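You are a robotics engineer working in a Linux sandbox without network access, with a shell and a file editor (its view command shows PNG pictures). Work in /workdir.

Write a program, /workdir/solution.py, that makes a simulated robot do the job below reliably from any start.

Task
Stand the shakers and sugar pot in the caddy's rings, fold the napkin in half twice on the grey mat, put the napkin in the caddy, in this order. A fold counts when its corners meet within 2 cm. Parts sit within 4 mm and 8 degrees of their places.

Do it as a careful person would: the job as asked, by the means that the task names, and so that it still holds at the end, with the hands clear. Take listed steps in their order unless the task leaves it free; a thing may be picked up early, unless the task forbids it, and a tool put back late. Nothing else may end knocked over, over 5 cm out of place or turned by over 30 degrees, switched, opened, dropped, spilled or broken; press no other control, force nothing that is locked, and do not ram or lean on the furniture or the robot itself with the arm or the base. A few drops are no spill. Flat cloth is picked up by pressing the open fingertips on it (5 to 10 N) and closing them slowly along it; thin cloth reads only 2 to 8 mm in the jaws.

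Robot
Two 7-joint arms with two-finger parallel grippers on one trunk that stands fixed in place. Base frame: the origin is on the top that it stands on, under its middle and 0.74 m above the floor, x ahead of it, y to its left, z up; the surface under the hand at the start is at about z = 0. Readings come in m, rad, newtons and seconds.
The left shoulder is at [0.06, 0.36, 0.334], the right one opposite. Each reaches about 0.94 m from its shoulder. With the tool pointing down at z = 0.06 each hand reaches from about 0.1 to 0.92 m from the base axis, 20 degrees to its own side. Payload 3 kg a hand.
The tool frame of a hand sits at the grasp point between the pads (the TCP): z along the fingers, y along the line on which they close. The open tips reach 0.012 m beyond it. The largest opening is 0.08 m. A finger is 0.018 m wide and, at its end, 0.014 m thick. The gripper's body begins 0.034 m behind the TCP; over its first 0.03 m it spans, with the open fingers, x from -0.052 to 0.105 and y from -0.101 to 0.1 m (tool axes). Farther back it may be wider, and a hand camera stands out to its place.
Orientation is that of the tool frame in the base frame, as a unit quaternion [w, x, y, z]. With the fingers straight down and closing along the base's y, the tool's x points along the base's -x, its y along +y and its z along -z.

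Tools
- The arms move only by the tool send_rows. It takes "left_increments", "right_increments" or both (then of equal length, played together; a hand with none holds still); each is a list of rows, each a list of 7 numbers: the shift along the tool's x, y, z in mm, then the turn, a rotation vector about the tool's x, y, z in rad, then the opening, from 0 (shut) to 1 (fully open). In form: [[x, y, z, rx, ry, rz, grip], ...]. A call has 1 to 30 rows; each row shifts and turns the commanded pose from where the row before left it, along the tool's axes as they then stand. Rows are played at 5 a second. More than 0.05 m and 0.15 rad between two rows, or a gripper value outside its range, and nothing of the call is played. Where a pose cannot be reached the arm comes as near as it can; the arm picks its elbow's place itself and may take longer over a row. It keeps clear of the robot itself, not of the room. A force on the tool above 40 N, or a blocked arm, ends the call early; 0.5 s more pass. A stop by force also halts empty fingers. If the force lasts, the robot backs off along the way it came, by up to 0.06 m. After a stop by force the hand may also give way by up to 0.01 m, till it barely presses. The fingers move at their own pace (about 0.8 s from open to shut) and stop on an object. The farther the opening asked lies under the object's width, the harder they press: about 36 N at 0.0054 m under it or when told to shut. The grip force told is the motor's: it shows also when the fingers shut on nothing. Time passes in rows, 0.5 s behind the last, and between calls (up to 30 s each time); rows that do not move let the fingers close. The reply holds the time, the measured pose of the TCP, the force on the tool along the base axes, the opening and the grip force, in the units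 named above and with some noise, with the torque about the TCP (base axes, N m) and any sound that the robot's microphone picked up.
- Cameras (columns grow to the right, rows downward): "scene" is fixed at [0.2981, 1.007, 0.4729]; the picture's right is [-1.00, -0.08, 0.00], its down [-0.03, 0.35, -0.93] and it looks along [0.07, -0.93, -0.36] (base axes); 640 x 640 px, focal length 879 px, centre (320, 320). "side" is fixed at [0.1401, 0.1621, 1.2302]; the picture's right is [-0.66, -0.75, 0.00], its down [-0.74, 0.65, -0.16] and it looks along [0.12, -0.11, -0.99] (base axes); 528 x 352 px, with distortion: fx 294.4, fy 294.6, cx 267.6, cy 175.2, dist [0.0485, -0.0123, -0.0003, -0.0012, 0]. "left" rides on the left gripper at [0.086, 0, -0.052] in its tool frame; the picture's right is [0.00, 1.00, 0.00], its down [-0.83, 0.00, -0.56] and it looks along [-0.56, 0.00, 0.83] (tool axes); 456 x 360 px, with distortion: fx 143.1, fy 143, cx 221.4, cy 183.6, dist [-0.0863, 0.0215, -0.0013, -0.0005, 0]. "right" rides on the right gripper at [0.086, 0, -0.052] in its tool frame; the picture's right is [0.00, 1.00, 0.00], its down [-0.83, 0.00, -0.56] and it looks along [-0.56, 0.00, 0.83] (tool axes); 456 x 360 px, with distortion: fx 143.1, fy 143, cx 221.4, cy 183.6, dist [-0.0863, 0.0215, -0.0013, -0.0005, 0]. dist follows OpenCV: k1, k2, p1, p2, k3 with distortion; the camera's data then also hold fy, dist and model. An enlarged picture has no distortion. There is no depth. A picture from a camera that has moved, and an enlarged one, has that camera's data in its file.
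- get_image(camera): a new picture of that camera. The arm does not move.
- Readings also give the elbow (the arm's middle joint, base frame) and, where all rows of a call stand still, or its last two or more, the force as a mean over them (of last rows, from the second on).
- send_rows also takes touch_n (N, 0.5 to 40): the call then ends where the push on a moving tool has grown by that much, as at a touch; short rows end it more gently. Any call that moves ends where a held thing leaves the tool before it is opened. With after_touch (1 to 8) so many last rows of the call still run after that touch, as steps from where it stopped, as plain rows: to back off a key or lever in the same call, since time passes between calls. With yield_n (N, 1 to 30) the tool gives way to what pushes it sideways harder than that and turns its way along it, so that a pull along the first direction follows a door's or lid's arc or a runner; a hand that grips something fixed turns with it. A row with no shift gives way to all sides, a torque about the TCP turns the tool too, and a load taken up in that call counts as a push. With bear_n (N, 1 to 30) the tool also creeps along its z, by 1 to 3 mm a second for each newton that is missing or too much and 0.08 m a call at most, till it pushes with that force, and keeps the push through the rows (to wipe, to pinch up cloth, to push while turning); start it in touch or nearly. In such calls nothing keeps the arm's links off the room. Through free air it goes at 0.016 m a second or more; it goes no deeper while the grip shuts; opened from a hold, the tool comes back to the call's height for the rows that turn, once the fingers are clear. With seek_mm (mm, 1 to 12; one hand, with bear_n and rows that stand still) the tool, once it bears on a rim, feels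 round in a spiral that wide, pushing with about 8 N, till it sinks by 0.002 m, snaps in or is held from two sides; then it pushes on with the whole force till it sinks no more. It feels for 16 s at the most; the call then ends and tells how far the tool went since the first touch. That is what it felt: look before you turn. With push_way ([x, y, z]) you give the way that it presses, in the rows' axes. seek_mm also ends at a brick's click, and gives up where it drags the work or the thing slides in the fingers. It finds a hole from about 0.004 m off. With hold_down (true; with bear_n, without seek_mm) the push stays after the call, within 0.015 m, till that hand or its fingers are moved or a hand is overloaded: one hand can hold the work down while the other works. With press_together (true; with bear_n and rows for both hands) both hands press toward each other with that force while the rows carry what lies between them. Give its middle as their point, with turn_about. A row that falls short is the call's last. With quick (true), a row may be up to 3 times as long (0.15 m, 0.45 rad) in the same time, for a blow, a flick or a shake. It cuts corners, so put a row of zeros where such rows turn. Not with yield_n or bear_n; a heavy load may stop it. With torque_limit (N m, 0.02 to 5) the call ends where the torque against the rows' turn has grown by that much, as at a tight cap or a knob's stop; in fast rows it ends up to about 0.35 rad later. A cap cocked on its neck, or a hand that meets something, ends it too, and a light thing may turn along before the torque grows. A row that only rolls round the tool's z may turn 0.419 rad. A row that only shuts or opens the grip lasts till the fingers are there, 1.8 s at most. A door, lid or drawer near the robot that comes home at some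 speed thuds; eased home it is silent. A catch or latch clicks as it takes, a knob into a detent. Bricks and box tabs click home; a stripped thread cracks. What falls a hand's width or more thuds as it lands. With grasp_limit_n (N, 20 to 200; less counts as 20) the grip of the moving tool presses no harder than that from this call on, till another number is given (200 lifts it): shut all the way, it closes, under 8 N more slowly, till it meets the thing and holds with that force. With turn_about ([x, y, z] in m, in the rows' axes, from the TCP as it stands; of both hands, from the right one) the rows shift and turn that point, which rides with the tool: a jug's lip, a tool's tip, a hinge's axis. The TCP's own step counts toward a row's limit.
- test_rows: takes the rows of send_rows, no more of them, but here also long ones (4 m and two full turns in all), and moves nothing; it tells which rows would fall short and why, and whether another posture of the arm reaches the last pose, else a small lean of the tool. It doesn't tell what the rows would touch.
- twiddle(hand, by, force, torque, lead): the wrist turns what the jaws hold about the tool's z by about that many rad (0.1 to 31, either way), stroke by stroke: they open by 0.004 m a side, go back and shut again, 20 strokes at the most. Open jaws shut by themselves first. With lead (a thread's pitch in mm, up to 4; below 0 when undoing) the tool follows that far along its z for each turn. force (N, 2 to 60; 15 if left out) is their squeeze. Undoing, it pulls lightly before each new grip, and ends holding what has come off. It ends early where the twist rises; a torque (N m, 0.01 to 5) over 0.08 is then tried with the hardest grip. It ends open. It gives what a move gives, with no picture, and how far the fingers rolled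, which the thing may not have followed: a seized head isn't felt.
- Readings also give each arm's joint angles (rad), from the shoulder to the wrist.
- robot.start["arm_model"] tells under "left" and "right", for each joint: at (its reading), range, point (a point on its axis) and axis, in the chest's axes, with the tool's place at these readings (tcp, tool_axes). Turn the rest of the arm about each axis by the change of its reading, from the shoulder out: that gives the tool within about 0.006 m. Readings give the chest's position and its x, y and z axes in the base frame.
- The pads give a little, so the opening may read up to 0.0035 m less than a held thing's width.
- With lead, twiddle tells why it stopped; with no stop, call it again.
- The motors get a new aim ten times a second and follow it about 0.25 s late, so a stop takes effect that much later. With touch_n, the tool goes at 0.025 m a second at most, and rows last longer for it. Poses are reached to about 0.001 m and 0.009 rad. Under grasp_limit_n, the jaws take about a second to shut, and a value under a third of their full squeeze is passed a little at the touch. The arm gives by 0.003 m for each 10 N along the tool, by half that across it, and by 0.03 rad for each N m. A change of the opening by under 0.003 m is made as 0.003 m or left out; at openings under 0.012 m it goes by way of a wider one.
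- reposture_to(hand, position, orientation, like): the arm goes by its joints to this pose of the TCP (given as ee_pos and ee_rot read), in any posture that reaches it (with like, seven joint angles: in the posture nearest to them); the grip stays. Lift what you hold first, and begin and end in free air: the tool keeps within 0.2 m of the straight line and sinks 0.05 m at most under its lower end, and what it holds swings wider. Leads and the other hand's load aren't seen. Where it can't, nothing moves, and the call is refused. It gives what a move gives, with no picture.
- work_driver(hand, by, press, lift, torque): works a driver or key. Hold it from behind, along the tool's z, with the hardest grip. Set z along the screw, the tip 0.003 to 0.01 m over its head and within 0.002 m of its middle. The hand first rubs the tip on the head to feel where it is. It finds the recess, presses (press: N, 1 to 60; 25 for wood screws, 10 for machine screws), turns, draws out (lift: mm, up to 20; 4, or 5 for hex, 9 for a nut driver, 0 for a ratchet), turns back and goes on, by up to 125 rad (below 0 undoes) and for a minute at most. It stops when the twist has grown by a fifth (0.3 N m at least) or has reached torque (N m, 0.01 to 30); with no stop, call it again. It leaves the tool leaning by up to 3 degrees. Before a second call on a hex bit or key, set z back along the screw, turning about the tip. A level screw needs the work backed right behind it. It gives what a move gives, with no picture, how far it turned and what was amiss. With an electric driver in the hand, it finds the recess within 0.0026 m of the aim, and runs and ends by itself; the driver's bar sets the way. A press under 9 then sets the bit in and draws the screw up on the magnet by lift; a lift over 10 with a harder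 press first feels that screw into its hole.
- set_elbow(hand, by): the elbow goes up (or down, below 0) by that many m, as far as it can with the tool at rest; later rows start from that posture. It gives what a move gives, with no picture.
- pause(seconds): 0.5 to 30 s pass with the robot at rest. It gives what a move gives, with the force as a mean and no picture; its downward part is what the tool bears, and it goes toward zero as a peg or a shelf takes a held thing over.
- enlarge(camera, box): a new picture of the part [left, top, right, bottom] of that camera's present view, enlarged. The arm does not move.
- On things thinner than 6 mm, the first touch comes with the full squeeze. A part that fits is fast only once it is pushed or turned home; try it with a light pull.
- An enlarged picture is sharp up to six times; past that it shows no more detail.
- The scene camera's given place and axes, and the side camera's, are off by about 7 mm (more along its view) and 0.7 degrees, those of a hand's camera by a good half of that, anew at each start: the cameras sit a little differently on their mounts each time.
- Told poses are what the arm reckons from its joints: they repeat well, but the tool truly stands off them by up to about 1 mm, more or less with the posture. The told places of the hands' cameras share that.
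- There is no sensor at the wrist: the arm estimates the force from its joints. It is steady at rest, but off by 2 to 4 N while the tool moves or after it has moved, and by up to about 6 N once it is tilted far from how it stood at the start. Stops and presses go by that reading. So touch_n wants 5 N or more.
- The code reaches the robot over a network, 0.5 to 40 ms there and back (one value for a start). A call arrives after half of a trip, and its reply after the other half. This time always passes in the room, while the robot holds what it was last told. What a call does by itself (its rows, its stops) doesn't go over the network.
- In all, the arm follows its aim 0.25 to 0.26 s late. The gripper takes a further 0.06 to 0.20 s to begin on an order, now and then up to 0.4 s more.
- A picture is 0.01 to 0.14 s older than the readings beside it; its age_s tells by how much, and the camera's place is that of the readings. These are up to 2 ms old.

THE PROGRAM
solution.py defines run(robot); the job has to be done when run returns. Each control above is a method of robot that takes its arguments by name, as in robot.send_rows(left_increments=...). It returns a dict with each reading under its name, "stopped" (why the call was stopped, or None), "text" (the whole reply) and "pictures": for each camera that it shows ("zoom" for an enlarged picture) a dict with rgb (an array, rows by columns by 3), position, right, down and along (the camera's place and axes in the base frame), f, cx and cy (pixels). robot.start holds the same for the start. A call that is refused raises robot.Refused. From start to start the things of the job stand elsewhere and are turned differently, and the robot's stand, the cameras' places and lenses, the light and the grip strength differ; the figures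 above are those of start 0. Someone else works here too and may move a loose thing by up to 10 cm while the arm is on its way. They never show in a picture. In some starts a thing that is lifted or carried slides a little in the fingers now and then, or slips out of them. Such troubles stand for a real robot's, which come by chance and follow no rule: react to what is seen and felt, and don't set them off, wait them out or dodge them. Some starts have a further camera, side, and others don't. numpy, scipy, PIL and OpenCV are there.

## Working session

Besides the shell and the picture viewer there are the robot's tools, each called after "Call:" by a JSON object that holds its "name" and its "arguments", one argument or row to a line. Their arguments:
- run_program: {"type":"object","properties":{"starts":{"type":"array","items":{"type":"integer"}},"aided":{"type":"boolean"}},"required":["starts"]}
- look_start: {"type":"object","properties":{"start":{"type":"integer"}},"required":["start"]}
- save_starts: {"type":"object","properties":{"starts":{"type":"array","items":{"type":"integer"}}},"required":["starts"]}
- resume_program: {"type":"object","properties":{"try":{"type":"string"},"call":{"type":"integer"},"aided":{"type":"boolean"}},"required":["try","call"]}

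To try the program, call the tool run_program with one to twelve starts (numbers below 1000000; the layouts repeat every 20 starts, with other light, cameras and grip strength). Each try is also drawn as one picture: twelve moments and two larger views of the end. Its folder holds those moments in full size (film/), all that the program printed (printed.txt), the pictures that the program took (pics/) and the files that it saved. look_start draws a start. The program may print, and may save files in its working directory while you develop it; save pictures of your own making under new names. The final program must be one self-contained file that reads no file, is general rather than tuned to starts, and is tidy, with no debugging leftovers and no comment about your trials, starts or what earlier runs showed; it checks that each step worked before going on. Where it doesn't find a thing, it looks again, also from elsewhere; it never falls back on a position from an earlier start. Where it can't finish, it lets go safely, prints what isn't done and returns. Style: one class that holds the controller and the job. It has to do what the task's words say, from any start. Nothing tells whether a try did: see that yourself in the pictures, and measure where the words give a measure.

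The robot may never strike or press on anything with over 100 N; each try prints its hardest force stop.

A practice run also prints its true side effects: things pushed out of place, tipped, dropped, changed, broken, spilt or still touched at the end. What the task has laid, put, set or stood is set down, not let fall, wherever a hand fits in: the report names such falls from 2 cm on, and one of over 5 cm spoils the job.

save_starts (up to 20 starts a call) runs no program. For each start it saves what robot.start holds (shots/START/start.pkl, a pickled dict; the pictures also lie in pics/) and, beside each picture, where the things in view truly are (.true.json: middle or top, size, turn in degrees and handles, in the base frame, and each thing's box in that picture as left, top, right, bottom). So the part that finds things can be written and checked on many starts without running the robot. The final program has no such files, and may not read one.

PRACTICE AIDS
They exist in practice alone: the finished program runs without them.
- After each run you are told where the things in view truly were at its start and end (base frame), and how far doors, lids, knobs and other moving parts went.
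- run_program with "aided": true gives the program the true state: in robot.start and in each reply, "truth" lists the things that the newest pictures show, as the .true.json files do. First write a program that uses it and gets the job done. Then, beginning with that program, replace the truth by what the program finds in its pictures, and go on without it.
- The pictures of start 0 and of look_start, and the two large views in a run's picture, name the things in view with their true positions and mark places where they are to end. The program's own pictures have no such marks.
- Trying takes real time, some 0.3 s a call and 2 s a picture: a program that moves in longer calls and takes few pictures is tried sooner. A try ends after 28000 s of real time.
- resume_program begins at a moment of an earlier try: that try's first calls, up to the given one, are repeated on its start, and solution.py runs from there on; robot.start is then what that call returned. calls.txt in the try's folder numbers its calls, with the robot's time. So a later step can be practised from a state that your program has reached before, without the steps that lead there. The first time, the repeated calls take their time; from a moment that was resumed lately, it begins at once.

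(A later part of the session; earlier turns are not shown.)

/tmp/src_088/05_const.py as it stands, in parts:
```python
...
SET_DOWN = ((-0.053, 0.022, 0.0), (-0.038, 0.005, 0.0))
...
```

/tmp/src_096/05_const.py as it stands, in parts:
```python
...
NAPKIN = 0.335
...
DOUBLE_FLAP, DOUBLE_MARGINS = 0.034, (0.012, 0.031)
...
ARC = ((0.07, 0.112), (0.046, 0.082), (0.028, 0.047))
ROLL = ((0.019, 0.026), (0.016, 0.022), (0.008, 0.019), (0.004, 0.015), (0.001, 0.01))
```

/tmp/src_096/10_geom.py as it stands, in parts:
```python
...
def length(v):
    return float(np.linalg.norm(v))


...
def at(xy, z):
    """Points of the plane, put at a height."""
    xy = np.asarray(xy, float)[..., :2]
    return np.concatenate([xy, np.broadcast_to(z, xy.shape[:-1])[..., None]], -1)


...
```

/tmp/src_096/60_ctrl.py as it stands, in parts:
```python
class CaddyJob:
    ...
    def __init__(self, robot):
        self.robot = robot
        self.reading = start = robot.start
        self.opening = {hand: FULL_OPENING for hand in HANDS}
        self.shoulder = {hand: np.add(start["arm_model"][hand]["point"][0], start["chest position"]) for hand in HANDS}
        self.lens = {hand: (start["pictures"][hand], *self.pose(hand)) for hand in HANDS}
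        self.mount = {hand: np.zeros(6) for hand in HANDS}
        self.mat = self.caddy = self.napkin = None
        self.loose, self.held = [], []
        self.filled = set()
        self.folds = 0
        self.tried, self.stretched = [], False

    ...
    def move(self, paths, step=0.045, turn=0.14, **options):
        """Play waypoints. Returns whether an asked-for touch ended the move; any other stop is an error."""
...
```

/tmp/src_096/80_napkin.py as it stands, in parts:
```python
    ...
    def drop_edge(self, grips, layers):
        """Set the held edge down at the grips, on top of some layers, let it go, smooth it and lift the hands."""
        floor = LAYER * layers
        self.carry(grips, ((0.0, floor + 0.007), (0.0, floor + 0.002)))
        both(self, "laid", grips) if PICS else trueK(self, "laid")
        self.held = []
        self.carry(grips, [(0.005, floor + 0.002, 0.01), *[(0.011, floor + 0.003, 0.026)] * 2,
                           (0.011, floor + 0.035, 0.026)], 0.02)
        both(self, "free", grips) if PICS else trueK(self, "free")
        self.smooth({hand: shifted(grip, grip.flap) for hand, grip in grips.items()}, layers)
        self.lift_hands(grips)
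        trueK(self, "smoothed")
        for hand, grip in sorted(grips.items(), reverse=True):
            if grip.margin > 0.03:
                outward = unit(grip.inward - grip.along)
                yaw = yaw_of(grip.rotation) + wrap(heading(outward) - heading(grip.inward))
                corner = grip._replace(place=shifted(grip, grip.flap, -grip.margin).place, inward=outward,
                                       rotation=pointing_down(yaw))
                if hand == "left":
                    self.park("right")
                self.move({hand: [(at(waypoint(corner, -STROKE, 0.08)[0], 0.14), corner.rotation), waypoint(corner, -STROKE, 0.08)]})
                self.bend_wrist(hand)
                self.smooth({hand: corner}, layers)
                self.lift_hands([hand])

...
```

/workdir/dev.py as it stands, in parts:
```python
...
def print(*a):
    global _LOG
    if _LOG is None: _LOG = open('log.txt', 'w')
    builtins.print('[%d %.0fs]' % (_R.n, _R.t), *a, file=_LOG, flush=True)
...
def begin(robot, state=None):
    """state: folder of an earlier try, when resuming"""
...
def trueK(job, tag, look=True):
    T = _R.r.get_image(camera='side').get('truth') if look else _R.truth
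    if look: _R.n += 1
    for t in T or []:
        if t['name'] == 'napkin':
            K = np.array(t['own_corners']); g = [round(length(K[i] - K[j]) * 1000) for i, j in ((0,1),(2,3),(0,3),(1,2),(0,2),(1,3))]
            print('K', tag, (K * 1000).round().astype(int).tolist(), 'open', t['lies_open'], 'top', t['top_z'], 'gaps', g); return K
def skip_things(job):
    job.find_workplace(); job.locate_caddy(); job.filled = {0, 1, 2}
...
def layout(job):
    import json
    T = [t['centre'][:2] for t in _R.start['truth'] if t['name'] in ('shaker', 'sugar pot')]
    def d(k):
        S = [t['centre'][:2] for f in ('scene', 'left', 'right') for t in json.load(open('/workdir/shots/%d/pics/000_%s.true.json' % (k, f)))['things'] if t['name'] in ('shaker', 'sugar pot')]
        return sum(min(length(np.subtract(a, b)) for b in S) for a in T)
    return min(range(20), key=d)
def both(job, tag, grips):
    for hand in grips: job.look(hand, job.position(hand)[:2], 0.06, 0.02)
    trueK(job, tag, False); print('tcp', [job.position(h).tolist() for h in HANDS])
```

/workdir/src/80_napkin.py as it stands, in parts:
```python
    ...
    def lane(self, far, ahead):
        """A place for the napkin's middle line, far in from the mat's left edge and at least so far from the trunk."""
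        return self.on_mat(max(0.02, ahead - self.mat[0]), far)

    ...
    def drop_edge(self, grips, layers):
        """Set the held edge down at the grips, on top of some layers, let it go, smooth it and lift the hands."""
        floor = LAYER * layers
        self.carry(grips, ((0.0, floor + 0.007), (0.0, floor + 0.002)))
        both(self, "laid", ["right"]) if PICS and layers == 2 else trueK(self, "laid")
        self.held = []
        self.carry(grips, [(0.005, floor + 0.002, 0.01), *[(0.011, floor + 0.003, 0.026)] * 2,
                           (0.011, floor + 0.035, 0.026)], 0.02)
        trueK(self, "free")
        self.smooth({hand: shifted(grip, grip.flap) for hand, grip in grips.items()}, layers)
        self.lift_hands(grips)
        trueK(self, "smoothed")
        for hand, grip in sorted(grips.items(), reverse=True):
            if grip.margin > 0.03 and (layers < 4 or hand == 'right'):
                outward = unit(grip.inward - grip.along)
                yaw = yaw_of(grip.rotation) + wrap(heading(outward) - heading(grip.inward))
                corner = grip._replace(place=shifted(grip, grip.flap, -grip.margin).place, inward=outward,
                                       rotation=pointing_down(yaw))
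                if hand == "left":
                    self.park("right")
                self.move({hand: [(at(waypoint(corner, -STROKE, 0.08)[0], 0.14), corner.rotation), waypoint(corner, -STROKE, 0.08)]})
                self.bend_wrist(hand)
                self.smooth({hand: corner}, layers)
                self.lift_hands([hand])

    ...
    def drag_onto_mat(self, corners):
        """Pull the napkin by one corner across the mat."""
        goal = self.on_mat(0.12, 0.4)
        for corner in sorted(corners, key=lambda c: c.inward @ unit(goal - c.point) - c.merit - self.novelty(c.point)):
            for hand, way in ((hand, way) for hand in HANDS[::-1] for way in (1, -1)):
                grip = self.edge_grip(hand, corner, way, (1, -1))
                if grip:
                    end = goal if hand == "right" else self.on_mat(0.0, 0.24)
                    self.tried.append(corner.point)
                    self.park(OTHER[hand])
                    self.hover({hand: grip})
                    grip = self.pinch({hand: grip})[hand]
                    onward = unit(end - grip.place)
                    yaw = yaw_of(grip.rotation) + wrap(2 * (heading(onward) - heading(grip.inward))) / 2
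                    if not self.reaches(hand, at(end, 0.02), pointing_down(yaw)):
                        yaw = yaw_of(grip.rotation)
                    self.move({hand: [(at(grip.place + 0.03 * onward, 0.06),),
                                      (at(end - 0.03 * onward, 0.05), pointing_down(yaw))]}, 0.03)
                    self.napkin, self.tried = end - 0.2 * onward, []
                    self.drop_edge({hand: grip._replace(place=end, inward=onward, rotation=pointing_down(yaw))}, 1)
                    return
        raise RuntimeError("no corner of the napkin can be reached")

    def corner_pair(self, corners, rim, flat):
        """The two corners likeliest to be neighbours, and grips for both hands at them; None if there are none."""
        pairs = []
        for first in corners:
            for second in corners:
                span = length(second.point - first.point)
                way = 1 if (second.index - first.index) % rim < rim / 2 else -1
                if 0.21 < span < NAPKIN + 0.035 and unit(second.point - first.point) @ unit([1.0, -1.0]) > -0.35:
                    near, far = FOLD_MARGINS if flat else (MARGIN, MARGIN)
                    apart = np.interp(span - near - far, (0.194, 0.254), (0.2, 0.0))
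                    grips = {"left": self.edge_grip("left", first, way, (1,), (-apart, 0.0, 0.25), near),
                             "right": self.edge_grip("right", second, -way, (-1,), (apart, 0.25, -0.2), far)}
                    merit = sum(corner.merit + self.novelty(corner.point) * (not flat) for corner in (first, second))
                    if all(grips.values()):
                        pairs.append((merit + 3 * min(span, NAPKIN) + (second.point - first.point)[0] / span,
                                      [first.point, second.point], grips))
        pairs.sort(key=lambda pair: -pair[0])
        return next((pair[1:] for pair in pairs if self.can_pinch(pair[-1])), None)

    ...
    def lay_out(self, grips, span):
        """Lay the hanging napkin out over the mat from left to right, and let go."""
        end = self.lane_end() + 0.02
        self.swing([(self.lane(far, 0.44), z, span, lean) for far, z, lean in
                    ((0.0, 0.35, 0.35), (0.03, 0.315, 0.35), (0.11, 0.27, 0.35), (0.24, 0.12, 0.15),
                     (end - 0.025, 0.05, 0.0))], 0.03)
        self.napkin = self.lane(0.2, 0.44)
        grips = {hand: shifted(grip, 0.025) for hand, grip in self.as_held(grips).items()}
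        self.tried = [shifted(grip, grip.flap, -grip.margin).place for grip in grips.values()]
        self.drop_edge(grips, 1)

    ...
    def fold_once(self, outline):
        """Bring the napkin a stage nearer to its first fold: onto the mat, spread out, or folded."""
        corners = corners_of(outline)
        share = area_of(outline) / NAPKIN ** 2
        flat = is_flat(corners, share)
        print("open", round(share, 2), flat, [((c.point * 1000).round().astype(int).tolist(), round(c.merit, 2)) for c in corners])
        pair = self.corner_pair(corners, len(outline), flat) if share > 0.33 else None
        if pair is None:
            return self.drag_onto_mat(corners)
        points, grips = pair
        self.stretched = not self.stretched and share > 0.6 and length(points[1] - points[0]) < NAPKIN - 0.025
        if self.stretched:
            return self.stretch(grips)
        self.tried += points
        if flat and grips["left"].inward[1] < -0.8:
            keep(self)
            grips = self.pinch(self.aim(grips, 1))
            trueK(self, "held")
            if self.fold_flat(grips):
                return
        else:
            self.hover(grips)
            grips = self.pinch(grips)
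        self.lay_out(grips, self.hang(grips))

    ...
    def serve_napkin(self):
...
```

Call:
{"name": "run_program", "arguments": {
  "starts": [0,2,3,4,5,6,7,8,9,10,11,12],
  "aided": true
}}

```text
start 0: the program ran to its end; ended at 273 s after 131 calls; force stops 0; side effects: none; picture: runs/098_start0/film.png
truly, at the start (base frame, m): shaker middle [0.137, 0.21, 0.037], turned 102.0 degrees; shaker middle [0.464, 0.287, 0.037], turned 108.0 degrees; sugar pot middle [0.249, 0.316, 0.037], turned 91.0 degrees; napkin middle [0.276, 0.108, 0.014], its own corners [[0.219, 0.187, 0.001], [0.19, 0.031, 0.001], [0.351, 0.022, 0.001], [0.353, 0.205, 0.001]], 30% lying open; grey mat top [0.4, -0.285, 0.0], turned 90.0 degrees; caddy top [0.575, 0.125, 0.005], turned 90.0 degrees; caddy middle [0.544, 0.125, 0.013], turned 90.0 degrees
truly, at the end (base frame, m): shaker middle [0.137, 0.21, 0.037], turned 102.0 degrees; shaker middle [0.464, 0.287, 0.037], turned 108.0 degrees; sugar pot middle [0.249, 0.316, 0.037], turned 91.0 degrees; napkin middle [0.572, 0.13, 0.016], its own corners [[0.544, 0.043, 0.008], [0.538, 0.045, 0.006], [0.515, 0.057, 0.006], [0.528, 0.041, 0.006]], 19% lying open; grey mat top [0.4, -0.285, 0.0], turned 90.0 degrees; caddy top [0.575, 0.125, 0.005], turned 90.0 degrees; caddy middle [0.544, 0.125, 0.013], turned 90.0 degrees

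start 2: the program ran to its end; ended at 273 s after 131 calls; force stops 0; side effects: none; picture: runs/098_start2/film.png
truly, at the start (base frame, m): shaker middle [0.093, 0.122, 0.037], turned 121.0 degrees; shaker middle [0.362, 0.236, 0.037], turned 91.0 degrees; sugar pot middle [0.284, 0.255, 0.037], turned 125.0 degrees; napkin middle [0.276, 0.108, 0.014], its own corners [[0.219, 0.187, 0.001], [0.19, 0.031, 0.001], [0.351, 0.022, 0.001], [0.353, 0.205, 0.001]], 30% lying open; grey mat top [0.4, -0.285, 0.0], turned 90.0 degrees; caddy top [0.575, 0.125, 0.005], turned 90.0 degrees; caddy middle [0.544, 0.125, 0.013], turned 90.0 degrees
truly, at the end (base frame, m): shaker middle [0.093, 0.122, 0.037], turned 121.0 degrees; shaker middle [0.362, 0.236, 0.037], turned 91.0 degrees; sugar pot middle [0.284, 0.255, 0.037], turned 125.0 degrees; napkin middle [0.583, 0.133, 0.013], its own corners [[0.532, 0.046, 0.006], [0.544, 0.048, 0.006], [0.512, 0.044, 0.006], [0.53, 0.035, 0.006]], 21% lying open; grey mat top [0.4, -0.285, 0.0], turned 90.0 degrees; caddy top [0.575, 0.125, 0.005], turned 90.0 degrees; caddy middle [0.544, 0.125, 0.013], turned 90.0 degrees

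start 3: the program ran to its end; ended at 272 s after 131 calls; force stops 0; side effects: none; picture: runs/098_start3/film.png
truly, at the start (base frame, m): shaker middle [0.132, 0.166, 0.037], turned 78.0 degrees; shaker middle [0.346, 0.255, 0.037], turned 122.0 degrees; sugar pot middle [0.369, 0.358, 0.037], turned 122.0 degrees; napkin middle [0.276, 0.108, 0.014], its own corners [[0.219, 0.187, 0.001], [0.19, 0.031, 0.001], [0.351, 0.022, 0.001], [0.353, 0.205, 0.001]], 30% lying open; grey mat top [0.4, -0.285, 0.0], turned 90.0 degrees; caddy top [0.575, 0.125, 0.005], turned 90.0 degrees; caddy middle [0.544, 0.125, 0.013], turned 90.0 degrees
truly, at the end (base frame, m): shaker middle [0.132, 0.166, 0.037], turned 78.0 degrees; shaker middle [0.346, 0.255, 0.037], turned 122.0 degrees; sugar pot middle [0.369, 0.358, 0.037], turned 122.0 degrees; napkin middle [0.58, 0.137, 0.012], its own corners [[0.53, 0.07, 0.006], [0.529, 0.069, 0.007], [0.528, 0.037, 0.006], [0.529, 0.069, 0.009]], 22% lying open; grey mat top [0.4, -0.285, 0.0], turned 90.0 degrees; caddy top [0.575, 0.125, 0.005], turned 90.0 degrees; caddy middle [0.544, 0.125, 0.013], turned 90.0 degrees

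start 4: the program ran to its end; ended at 274 s after 131 calls; force stops 0; side effects: none; picture: runs/098_start4/film.png
truly, at the start (base frame, m): shaker middle [0.144, 0.21, 0.037], turned 123.0 degrees; shaker middle [0.272, 0.238, 0.037], turned 83.0 degrees; sugar pot middle [0.324, 0.335, 0.037], turned 128.0 degrees; napkin middle [0.276, 0.108, 0.014], its own corners [[0.219, 0.187, 0.001], [0.19, 0.031, 0.001], [0.351, 0.022, 0.001], [0.353, 0.205, 0.001]], 30% lying open; grey mat top [0.4, -0.285, 0.0], turned 90.0 degrees; caddy top [0.575, 0.125, 0.005], turned 90.0 degrees; caddy middle [0.544, 0.125, 0.013], turned 90.0 degrees
truly, at the end (base frame, m): shaker middle [0.144, 0.21, 0.037], turned 123.0 degrees; shaker middle [0.272, 0.238, 0.037], turned 83.0 degrees; sugar pot middle [0.324, 0.335, 0.037], turned 128.0 degrees; napkin middle [0.58, 0.135, 0.016], its own corners [[0.548, 0.083, 0.006], [0.554, 0.088, 0.007], [0.541, 0.053, 0.006], [0.528, 0.046, 0.006]], 21% lying open; grey mat top [0.4, -0.285, 0.0], turned 90.0 degrees; caddy top [0.575, 0.125, 0.005], turned 90.0 degrees; caddy middle [0.544, 0.125, 0.013], turned 90.0 degrees

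start 5: the program ran to its end; ended at 268 s after 132 calls; force stops 0; side effects: none; picture: runs/098_start5/film.png
truly, at the start (base frame, m): shaker middle [0.239, 0.242, 0.037], turned 112.0 degrees; shaker middle [0.349, 0.246, 0.037], turned 105.0 degrees; sugar pot middle [0.331, 0.344, 0.037], turned 70.0 degrees; napkin middle [0.276, 0.108, 0.014], its own corners [[0.219, 0.187, 0.001], [0.19, 0.031, 0.001], [0.351, 0.022, 0.001], [0.353, 0.205, 0.001]], 30% lying open; grey mat top [0.4, -0.285, 0.0], turned 90.0 degrees; caddy top [0.575, 0.125, 0.005], turned 90.0 degrees; caddy middle [0.544, 0.125, 0.013], turned 90.0 degrees
truly, at the end (base frame, m): shaker middle [0.239, 0.242, 0.037], turned 112.0 degrees; shaker middle [0.349, 0.246, 0.037], turned 105.0 degrees; sugar pot middle [0.331, 0.344, 0.037], turned 70.0 degrees; napkin middle [0.583, 0.133, 0.016], its own corners [[0.567, 0.057, 0.006], [0.535, 0.057, 0.006], [0.528, 0.057, 0.006], [0.534, 0.039, 0.006]], 19% lying open; grey mat top [0.4, -0.285, 0.0], turned 90.0 degrees; caddy top [0.575, 0.125, 0.005], turned 90.0 degrees; caddy middle [0.544, 0.125, 0.013], turned 90.0 degrees

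start 6: the program ran to its end; ended at 268 s after 131 calls; force stops 0; side effects: none; picture: runs/098_start6/film.png
truly, at the start (base frame, m): shaker middle [0.125, 0.162, 0.037], turned 93.0 degrees; shaker middle [0.314, 0.233, 0.037], turned 103.0 degrees; sugar pot middle [0.402, 0.348, 0.037], turned 111.0 degrees; napkin middle [0.276, 0.108, 0.014], its own corners [[0.219, 0.187, 0.001], [0.19, 0.031, 0.001], [0.351, 0.022, 0.001], [0.353, 0.205, 0.001]], 30% lying open; grey mat top [0.4, -0.285, 0.0], turned 90.0 degrees; caddy top [0.575, 0.125, 0.005], turned 90.0 degrees; caddy middle [0.544, 0.125, 0.013], turned 90.0 degrees
truly, at the end (base frame, m): shaker middle [0.125, 0.162, 0.037], turned 93.0 degrees; shaker middle [0.314, 0.233, 0.037], turned 103.0 degrees; sugar pot middle [0.402, 0.348, 0.037], turned 111.0 degrees; napkin middle [0.569, 0.136, 0.015], its own corners [[0.551, 0.052, 0.006], [0.548, 0.048, 0.006], [0.531, 0.04, 0.006], [0.548, 0.051, 0.016]], 21% lying open; grey mat top [0.4, -0.285, 0.0], turned 90.0 degrees; caddy top [0.575, 0.125, 0.005], turned 90.0 degrees; caddy middle [0.544, 0.125, 0.013], turned 90.0 degrees

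start 7: the program ran to its end; ended at 276 s after 130 calls; force stops 0; side effects: none; picture: runs/098_start7/film.png
truly, at the start (base frame, m): shaker middle [0.125, 0.198, 0.037], turned 65.0 degrees; shaker middle [0.417, 0.291, 0.037], turned 123.0 degrees; sugar pot middle [0.284, 0.267, 0.037], turned 100.0 degrees; napkin middle [0.276, 0.108, 0.014], its own corners [[0.219, 0.187, 0.001], [0.19, 0.031, 0.001], [0.351, 0.022, 0.001], [0.353, 0.205, 0.001]], 30% lying open; grey mat top [0.4, -0.285, 0.0], turned 90.0 degrees; caddy top [0.575, 0.125, 0.005], turned 90.0 degrees; caddy middle [0.544, 0.125, 0.013], turned 90.0 degrees
truly, at the end (base frame, m): shaker middle [0.125, 0.198, 0.037], turned 65.0 degrees; shaker middle [0.417, 0.291, 0.037], turned 123.0 degrees; sugar pot middle [0.284, 0.267, 0.037], turned 100.0 degrees; napkin middle [0.579, 0.132, 0.012], its own corners [[0.54, 0.083, 0.006], [0.523, 0.061, 0.006], [0.515, 0.081, 0.006], [0.523, 0.065, 0.008]], 19% lying open; grey mat top [0.4, -0.285, 0.0], turned 90.0 degrees; caddy top [0.575, 0.125, 0.005], turned 90.0 degrees; caddy middle [0.544, 0.125, 0.013], turned 90.0 degrees

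start 8: the program ran to its end; ended at 265 s after 132 calls; force stops 0; side effects: none; picture: runs/098_start8/film.png
truly, at the start (base frame, m): shaker middle [0.129, 0.158, 0.037], turned 82.0 degrees; shaker middle [0.294, 0.255, 0.037], turned 126.0 degrees; sugar pot middle [0.411, 0.356, 0.037], turned 107.0 degrees; napkin middle [0.276, 0.108, 0.014], its own corners [[0.219, 0.187, 0.001], [0.19, 0.031, 0.001], [0.351, 0.022, 0.001], [0.353, 0.205, 0.001]], 30% lying open; grey mat top [0.4, -0.285, 0.0], turned 90.0 degrees; caddy top [0.575, 0.125, 0.005], turned 90.0 degrees; caddy middle [0.544, 0.125, 0.013], turned 90.0 degrees
truly, at the end (base frame, m): shaker middle [0.129, 0.158, 0.037], turned 82.0 degrees; shaker middle [0.294, 0.255, 0.037], turned 126.0 degrees; sugar pot middle [0.411, 0.356, 0.037], turned 107.0 degrees; napkin middle [0.58, 0.134, 0.014], its own corners [[0.532, 0.04, 0.006], [0.517, 0.045, 0.006], [0.513, 0.036, 0.006], [0.627, 0.185, 0.021]], 20% lying open; grey mat top [0.4, -0.285, 0.0], turned 90.0 degrees; caddy top [0.575, 0.125, 0.005], turned 90.0 degrees; caddy middle [0.544, 0.125, 0.013], turned 90.0 degrees

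start 9: the program ran to its end; ended at 123 s after 61 calls; force stops 1, the hardest at 40 N; side effects: spring napkin is still touched; picture: runs/098_start9/film.png
truly, at the start (base frame, m): shaker middle [0.17, 0.244, 0.037], turned 77.0 degrees; shaker middle [0.234, 0.257, 0.037], turned 87.0 degrees; sugar pot middle [0.266, 0.326, 0.037], turned 115.0 degrees; napkin middle [0.276, 0.108, 0.014], its own corners [[0.219, 0.187, 0.001], [0.19, 0.031, 0.001], [0.351, 0.022, 0.001], [0.353, 0.205, 0.001]], 30% lying open; grey mat top [0.4, -0.285, 0.0], turned 90.0 degrees; caddy top [0.575, 0.125, 0.005], turned 90.0 degrees; caddy middle [0.544, 0.125, 0.013], turned 90.0 degrees
truly, at the end (base frame, m): shaker middle [0.17, 0.244, 0.037], turned 77.0 degrees; shaker middle [0.234, 0.257, 0.037], turned 87.0 degrees; sugar pot middle [0.266, 0.326, 0.037], turned 115.0 degrees; napkin middle [0.453, -0.196, 0.002], its own corners [[0.272, -0.359, 0.012], [0.301, -0.024, 0.0], [0.553, -0.044, 0.009], [0.602, -0.357, 0.015]], 92% lying open; grey mat top [0.4, -0.285, 0.0], turned 90.0 degrees; caddy top [0.575, 0.125, 0.005], turned 90.0 degrees; caddy middle [0.544, 0.125, 0.013], turned 90.0 degrees
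EXC RuntimeError: stopped in row 17 (right hand): the force on the tool passed its limit at 40 N (the readings are

start 10: the program ran to its end; ended at 271 s after 133 calls; force stops 3, the hardest at 41 N; side effects: none; picture: runs/098_start10/film.png
truly, at the start (base frame, m): shaker middle [0.123, 0.161, 0.037], turned 78.0 degrees; shaker middle [0.363, 0.246, 0.037], turned 99.0 degrees; sugar pot middle [0.377, 0.341, 0.037], turned 104.0 degrees; napkin middle [0.276, 0.108, 0.014], its own corners [[0.219, 0.187, 0.001], [0.19, 0.031, 0.001], [0.351, 0.022, 0.001], [0.353, 0.205, 0.001]], 30% lying open; grey mat top [0.4, -0.285, 0.0], turned 90.0 degrees; caddy top [0.575, 0.125, 0.005], turned 90.0 degrees; caddy middle [0.544, 0.125, 0.013], turned 90.0 degrees
truly, at the end (base frame, m): shaker middle [0.123, 0.161, 0.037], turned 78.0 degrees; shaker middle [0.363, 0.246, 0.037], turned 99.0 degrees; sugar pot middle [0.377, 0.341, 0.037], turned 104.0 degrees; napkin middle [0.578, 0.149, 0.016], its own corners [[0.59, 0.09, 0.006], [0.588, 0.092, 0.006], [0.555, 0.05, 0.009], [0.545, 0.056, 0.013]], 21% lying open; grey mat top [0.4, -0.285, 0.0], turned 90.0 degrees; caddy top [0.575, 0.125, 0.005], turned 90.0 degrees; caddy middle [0.544, 0.125, 0.013], turned 90.0 degrees

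start 11: the program ran to its end; ended at 272 s after 130 calls; force stops 0; side effects: none; picture: runs/098_start11/film.png
truly, at the start (base frame, m): shaker middle [0.244, 0.311, 0.037], turned 69.0 degrees; shaker middle [0.311, 0.247, 0.037], turned 105.0 degrees; sugar pot middle [0.321, 0.332, 0.037], turned 118.0 degrees; napkin middle [0.276, 0.108, 0.014], its own corners [[0.219, 0.187, 0.001], [0.19, 0.031, 0.001], [0.351, 0.022, 0.001], [0.353, 0.205, 0.001]], 30% lying open; grey mat top [0.4, -0.285, 0.0], turned 90.0 degrees; caddy top [0.575, 0.125, 0.005], turned 90.0 degrees; caddy middle [0.544, 0.125, 0.013], turned 90.0 degrees
truly, at the end (base frame, m): shaker middle [0.244, 0.311, 0.037], turned 69.0 degrees; shaker middle [0.311, 0.247, 0.037], turned 105.0 degrees; sugar pot middle [0.321, 0.332, 0.037], turned 118.0 degrees; napkin middle [0.585, 0.132, 0.014], its own corners [[0.5, 0.081, 0.008], [0.507, 0.085, 0.014], [0.531, 0.042, 0.006], [0.522, 0.074, 0.008]], 22% lying open; grey mat top [0.4, -0.285, 0.0], turned 90.0 degrees; caddy top [0.575, 0.125, 0.005], turned 90.0 degrees; caddy middle [0.544, 0.125, 0.013], turned 90.0 degrees

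start 12: the program ran to its end; ended at 266 s after 131 calls; force stops 0; side effects: none; picture: runs/098_start12/film.png
truly, at the start (base frame, m): shaker middle [0.131, 0.253, 0.037], turned 100.0 degrees; shaker middle [0.294, 0.264, 0.037], turned 99.0 degrees; sugar pot middle [0.385, 0.342, 0.037], turned 108.0 degrees; napkin middle [0.276, 0.108, 0.014], its own corners [[0.219, 0.187, 0.001], [0.19, 0.031, 0.001], [0.351, 0.022, 0.001], [0.353, 0.205, 0.001]], 30% lying open; grey mat top [0.4, -0.285, 0.0], turned 90.0 degrees; caddy top [0.575, 0.125, 0.005], turned 90.0 degrees; caddy middle [0.544, 0.125, 0.013], turned 90.0 degrees
truly, at the end (base frame, m): shaker middle [0.131, 0.253, 0.037], turned 100.0 degrees; shaker middle [0.294, 0.264, 0.037], turned 99.0 degrees; sugar pot middle [0.385, 0.342, 0.037], turned 108.0 degrees; napkin middle [0.579, 0.133, 0.013], its own corners [[0.524, 0.065, 0.007], [0.524, 0.069, 0.008], [0.527, 0.06, 0.007], [0.531, 0.052, 0.006]], 18% lying open; grey mat top [0.4, -0.285, 0.0], turned 90.0 degrees; caddy top [0.575, 0.125, 0.005], turned 90.0 degrees; caddy middle [0.544, 0.125, 0.013], turned 90.0 degrees
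```

```bash
cd /workdir; python3 st.py 098; python3 s3.py 098 | cut -c1-8,44-200
```

```text
0 0 045: n4 F1(-2 1 4)(1 28 2) |(-2 1 0)(-15 16 -1)(1 -1 9) 25 |(-6 2 -2)(-29 14 -2)(-16 -2 -2) 32
2 1 11: n4 F1(10 2 3)(1 3 -2) |(9 2 1)(-13 21 0)(6 -6 1) 33 |(12 2 0)(-20 -2 0)(-2 -11 0) 32
3 2 045: n4 F1(2 0 8)(-11 -12 -1) |(1 -1 1)(6 -28 6)(9 -2 12) 29 |(-1 -1 1)(-2 -33 0)(-1 -1 3) 33
4 0 11: n4 F1(-1 0 1)(3 -1 4) |(-2 2 0)(-8 3 6)(2 3 7) 10 |(6 5 1)(-7 -30 0)(-20 -37 0) 49
5 1 045: n4 F1(-3 2 2)(-2 10 -6) |(-5 4 0)(-16 17 -2)(-2 11 2) 23 |(-32 0 0)(-39 0 0)(-33 -18 0) 39
6 2 11: n4 F1(2 -2 10)(0 3 0) |(0 -5 0)(-18 -1 6)(4 0 11) 22 |(-3 -4 0)(-20 -12 0)(-3 -1 10) 23
7 0 045: n4 F1(3 1 3)(4 3 -1) |(3 1 1)(-10 22 -3)(2 14 -2) 25 |(-17 -22 0)(-25 -2 0)(-17 -18 2) 27
8 1 11: n4 F1(3 -1 2)(-11 -27 7) |(1 -1 0)(-4 14 2)(99 140 18) 172 |(-15 5 0)(-19 -4 0)(95 145 15) 188
9 2 045: n4 T1  stopped in row 17 (right hand): the force on the tool passe
10 0 11: n4 F1(-1 -1 4)(-7 -2 6) |(-4 0 1)(-25 -3 0)(-1 -7 8) 25 |(-2 2 0)(-35 -40 3)(-45 -34 7) 56 T3  stopped in row 5 (right hand): the force on the tool passed
11 1 045: n4 F1(4 -1 1)(-1 9 -1) |(3 0 1)(6 -30 7)(2 -2 8) 31 |(7 4 6)(31 -39 -2)(22 -7 0) 49
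12 2 11: n4 F1(5 -1 2)(0 7 0) |(5 1 1)(0 -2 5)(8 -12 0) 14 |(0 4 1)(3 -5 0)(7 -13 -1) 18
098  0 |2 aim(-2 3) w2.3 (-3 43 5)(-2 30 15)(1 21 13)(2 28 10)
098  2 | |2 aim(-1 1) w2.4 (-1 48 6)(1 27 14)(0 5 9)(0 8 9)
098  3 |) |2 aim(-6 5) w1.9 (-9 47 8)(-4 27 16)(-10 -32 5)(-15 -31 1)
098  4 | aim(-4 4) w2.4 (-5 48 3)(-2 28 15)(-1 9 16)(2 9 15)
098  5 | |2 aim(-4 4) w2.4 (-8 44 10)(-6 18 13)(-4 7 11)(-4 9 6)
098  6 |) |2 aim(-3 3) w8.4 (-3 43 10)(-5 20 15)(-4 9 12)(-3 12 11)
098  7 | aim(1 2) w2.3 (0 51 6)(4 26 15)(2 4 11)(2 7 11)
098  8 ||2 aim(-1 6) w2.4 (0 41 5)(-8 18 28)(-7 -19 15)(-7 -16 16)
098 10 ||2 aim(-3 6) w8.6 (-3 42 10)(-5 20 15)(-2 3 10)(-2 5 10)
098 11 |2 aim(-3 3) w9.6 (-6 44 13)(1 27 13)(-3 9 14)(1 15 8)
098 12 |2 aim(-2 3) w2.4 (-6 57 4)(2 22 15)(2 14 13)(7 21 12)
```

```bash
cd /workdir; python3 s5.py 098 | grep -v "^098" | cut -c1-200; python3 rv.py 11 330 seen1:0:1 '098_start*'; cp v/m.png v/m1.png; python3 - <<'EOF'
import cv2,numpy as np
im=cv2.imread('/workdir/v/m.png'); print(im.shape)
n=im.shape[1]//330; rows=[im[r*330:(r+1)*330,c*330:c*330+175] for r in range(im.shape[0]//330) for c in range(n)]
rows=[r for r in rows if r.max()>0]
cv2.imwrite('/workdir/v/m.png',np.hstack(rows))
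EOF
```

```text
    mid:(2 -2 9) lai:(-5 -3 1)(29 16 35)(43 8 20) fre:(-6 -3 2)(-9 11 3)(17 8 36) smo:(-2 -4 2)(-16 11 1)(2 -4 13) see:(1 -2 2)(-14 14 1)(2 -3 11)
    mid:(-4 0 10) lai:(-7 -1 5)(28 25 25)(45 2 26) fre:(-7 -2 2)(-17 18 17)(4 -8 18) smo:(-4 -2 1)(-16 10 1)(2 -7 7) see:(-2 -2 1)(-15 19 1)(4 -8 2)
    mid:(-1 1 6) lai:(-4 2 5)(6 2 30)(42 11 18) fre:(-5 2 4)(1 -25 9)(10 7 20) smo:(-2 2 3)(4 -25 7)(8 3 15) see:(0 3 2)(6 -25 8)(9 1 14)
    mid:(2 0 8) lai:(1 -2 1)(32 8 13)(33 7 10) fre:(1 -2 1)(-6 2 11)(8 8 16) smo:(3 -2 1)(-6 1 7)(4 4 9) see:(5 1 1)(-3 4 7)(7 4 8)
    mid:(4 -1 8) lai:(-4 -3 1)(29 31 25)(40 14 18) fre:(-5 -2 5)(-15 20 1)(9 14 25) smo:(-1 -1 5)(-16 17 1)(2 13 15) see:(2 0 3)(-14 17 1)(0 11 5)
    mid:(2 1 5) lai:(-6 -4 3)(33 13 30)(36 13 22) fre:(-6 -4 2)(34 -9 33)(42 5 11) smo:(-4 -4 1)(-21 -6 10)(-1 -1 12) see:(-2 -2 1)(-20 -3 7)(2 -2 12)
    mid:(-3 0 8) lai:(-5 0 6)(31 23 31)(25 18 28) fre:(-6 1 6)(-9 21 18)(-3 15 11) smo:(-4 1 6)(-13 17 2)(-5 11 5) see:(-2 1 4)(-12 23 1)(0 15 2)
    mid:(-1 -1 8) lai:(-1 -2 3)(10 34 8)(101 136 26) fre:(-2 -4 3)(-3 24 10)(96 138 26) smo:(1 -5 1)(-5 7 5)(99 137 19) see:(2 -1 1)(-2 13 3)(101 139 19)
    mid:(4 2 7) lai:(-2 2 3)(40 18 42)(43 15 22) fre:(-3 2 1)(-28 -2 1)(8 7 19) smo:(0 1 1)(-25 -3 1)(0 2 11) see:(2 2 1)(-23 -1 1)(1 -5 9)
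    mid:(-2 -3 9) lai:(-3 -3 4)(1 -27 12)(49 6 12) fre:(-3 -4 1)(3 -34 10)(1 -3 18) smo:(0 -4 1)(6 -35 7)(1 -6 8) see:(1 -3 1)(7 -33 8)(3 -5 9)
    mid:(-3 -1 9) lai:(-3 -3 4)(35 2 22)(36 -5 26) fre:(-3 -4 1)(-3 -5 6)(6 -13 3) smo:(1 -4 1)(0 -6 4)(9 -15 3) see:(2 -2 1)(2 -4 6)(10 -14 1)
(660, 2112, 3)
```

View /workdir/v/m.png

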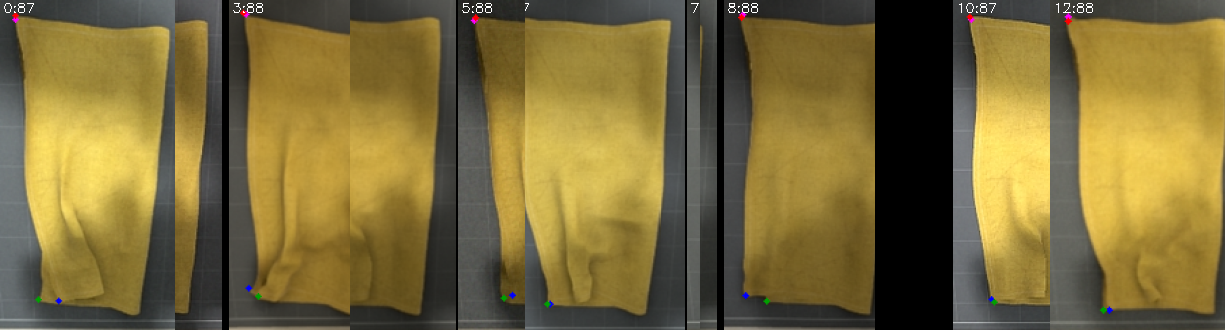

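```bash
cd /workdir; python3 rv.py 8 300 laid:-3:1,seen1:0:1 098_start0 098_start2 098_start3 098_start4 098_start6 098_start7 098_start11 098_start12; for s in 0 2 3 4 6 7 11 12; do grep -h "K mid\|w at\|shape 1" runs/098_start$s/log.txt | head -3 | cut -d']' -f2- | sed 's/open.*//' | tr '\n' ' '; echo; done
```

```text
 K mid [[248, -280, 12], [268, -105, 113], [579, -122, 109], [577, -275, 7]]   w at [ 249. -287.] [ 577. -274.]  shape 1 [[246, -284], [581, -271], [603, -137], [254, -117]] [  0. -32.  15.   0.] 0.989 
 K mid [[246, -276, 11], [266, -114, 113], [579, -110, 110], [581, -272, 12]]   w at [ 248. -280.] [ 580. -275.]  shape 1 [[251, -280], [580, -267], [600, -121], [253, -118]] [ -5. -20.  12.  -5.] 0.999 
 K mid [[246, -282, 11], [267, -105, 113], [575, -115, 113], [583, -269, 13]]   w at [ 252. -288.] [ 582. -274.]  shape 1 [[244, -281], [583, -296], [610, -154], [262, -114]] [  5. -24.  15.   0.] 0.974 
 K mid [[248, -279, 11], [268, -104, 113], [576, -115, 106], [572, -266, 11]]   w at [ 249. -284.] [ 575. -271.]  shape 1 [[247, -285], [580, -270], [600, -126], [249, -118]] [ -2. -22.  17.  -0.] 0.999 
 K mid [[242, -280, 11], [268, -105, 110], [579, -123, 106], [575, -275, 12]]   w at [ 245. -285.] [ 575. -280.]  shape 1 [[242, -296], [576, -270], [591, -139], [242, -129]] [ -0. -36.  14.   0.] 1.042 
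 K mid [[244, -282, 10], [264, -106, 114], [580, -112, 110], [579, -271, 13]]   w at [ 246. -288.] [ 578. -279.]  shape 1 [[244, -287], [578, -280], [600, -133], [248, -122]] [ -0. -18.  17.  -2.] 0.992 
 K mid [[241, -278, 12], [266, -105, 113], [580, -121, 106], [581, -274, 13]]   w at [ 247. -283.] [ 578. -278.]  shape 1 [[246, -284], [580, -269], [603, -125], [248, -116]] [ -1. -22.  19.  -0.] 1.012 
 K mid [[247, -280, 12], [267, -106, 112], [575, -108, 109], [583, -272, 12]]   w at [ 252. -285.] [ 580. -278.]  shape 1 [[255, -290], [590, -266], [599, -120], [255, -123]] [  1. -22.   8.  -0.] 1.009 
```

View /workdir/v/m.png

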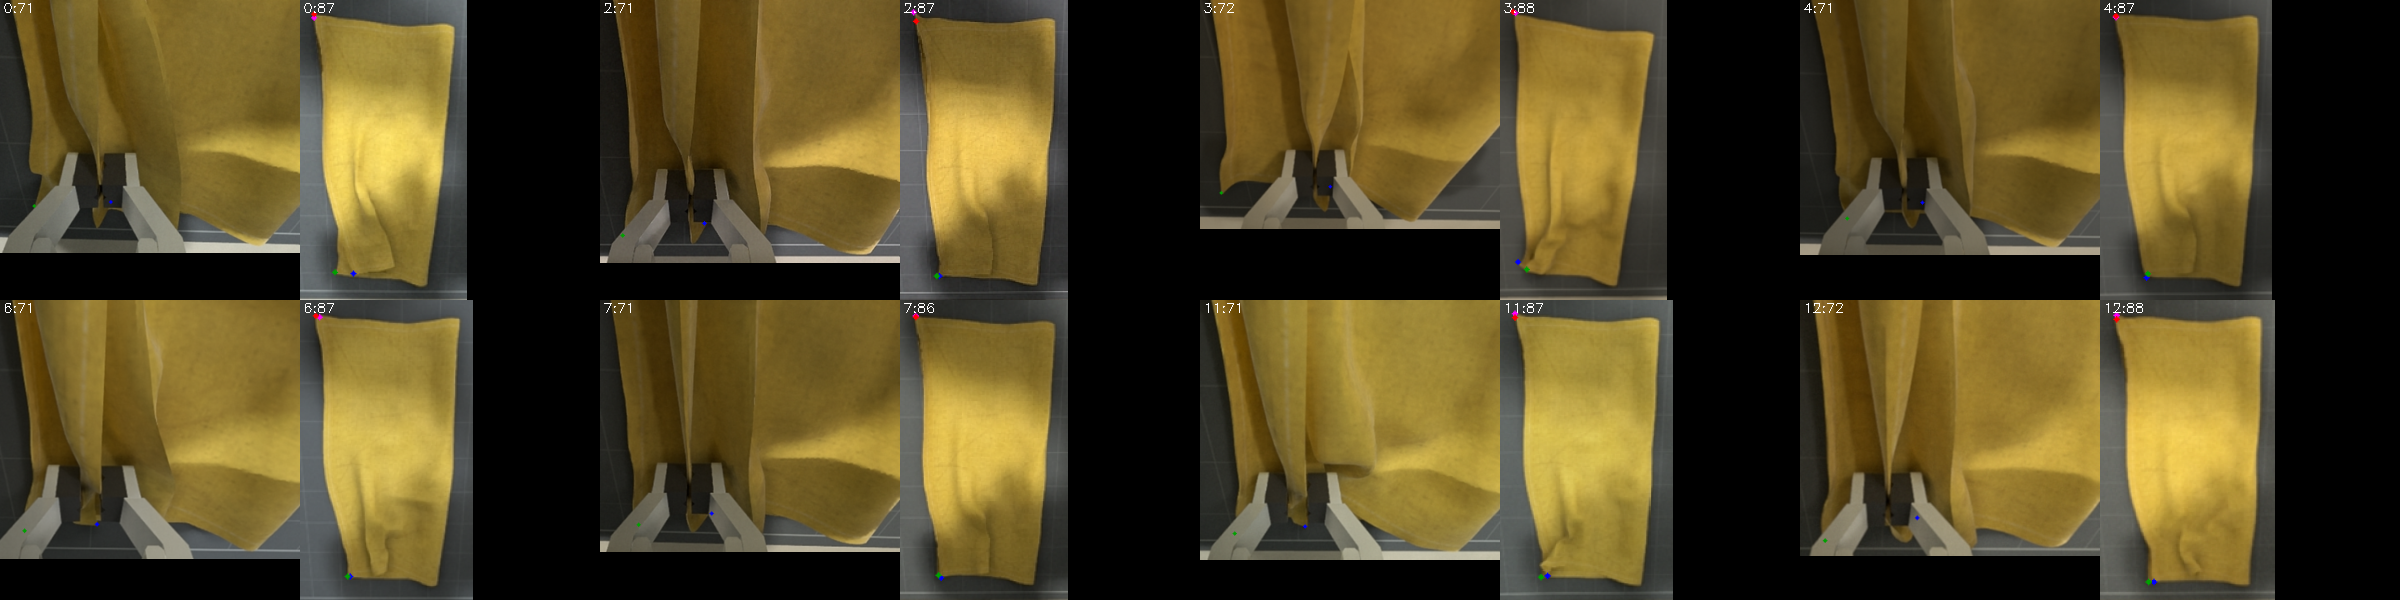

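```bash
cd /workdir; cat > /tmp/ed.py <<'EOF'
p='/workdir/src/80_napkin.py'; s=open(p).read()
s=s.replace('''                    if all(grips.values()):
                        pairs.append((merit + 3 * min(span, NAPKIN) + (second.point - first.point)[0] / span,''','''                    if FAR and self.dragged is not None:
                        merit += 3 * (length(second.point - self.dragged) < 0.07)
                    if all(grips.values()):
                        pairs.append((merit + 3 * min(span, NAPKIN) + (second.point - first.point)[0] / span,''')
s=s.replace('''                    self.napkin, self.tried = end - 0.2 * onward, []
''','''                    self.napkin, self.tried, self.dragged = end - 0.2 * onward, [], end + 0.02 * onward
                    if GENTLE:
                        self.held = []
                        self.move({hand: [(at(end, 0.035),), (at(end + 0.012 * onward, 0.035), None, 0.04), (at(end + 0.012 * onward, 0.035),), (at(end + 0.012 * onward, 0.09),)]}, 0.02)
                        return trueK(self, "free")
''')
s=s.replace('''        self.napkin = self.lane(0.2, 0.44)
''','''        self.napkin, self.dragged = self.lane(0.2, 0.44), None
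''')
s=s.replace("        self.stretched = not self.stretched and share > 0.6 and length(points[1] - points[0]) < NAPKIN - 0.025","        self.stretched = not self.stretched and share > 0.6 and length(points[1] - points[0]) < NAPKIN - 0.025 - 0.02 * FAR")
s=s.replace('''both(self, "laid", ["right"]) if PICS''','''both(self, "laid", grips) if PICS''')
open(p,'w').write(s)
p='/workdir/src/60_ctrl.py'; s=open(p).read()
s=s.replace("self.tried, self.stretched = [], False","self.tried, self.stretched, self.dragged = [], False, None")
open(p,'w').write(s)
EOF
python3 /tmp/ed.py
cat > e.py <<'EOF'
PICS = True; LAST = 2
@guarded
def run(robot):
    global FOLD_MARGINS, DOUBLE_FLAP, DOUBLE_MARGINS, TRANSFER, BIAS1, BIAS2, PIN, SET_DOWN, LANDING, SPEED, FAR, GENTLE
    job = begin(robot); k = [0, 2, 3, 4, 5, 6, 7, 8, 9, 10, 11, 12].index(layout(job))
    BIAS1 = {"left": (.008, -.005), "right": (.004, 0.0)}; BIAS2 = {"left": (.012, .001), "right": (.009, -.001)}
    FOLD_MARGINS = (.04, .04); PIN = .0015; DOUBLE_FLAP = .036; DOUBLE_MARGINS = (.012, .032)
    LANDING = [(*x, 0.0) for x in ARC + ROLL]
    SPEED = .0045; FAR = k % 3 != 0; GENTLE = k % 3 != 1
    TRANSFER = (.018, .022, .005, .08); SET_DOWN = (.01, .015, .002); print("VAR", int(FAR), int(GENTLE))
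    skip_things(job); job.serve_napkin()
EOF
sh mk.sh
```

```text
(no output)
```

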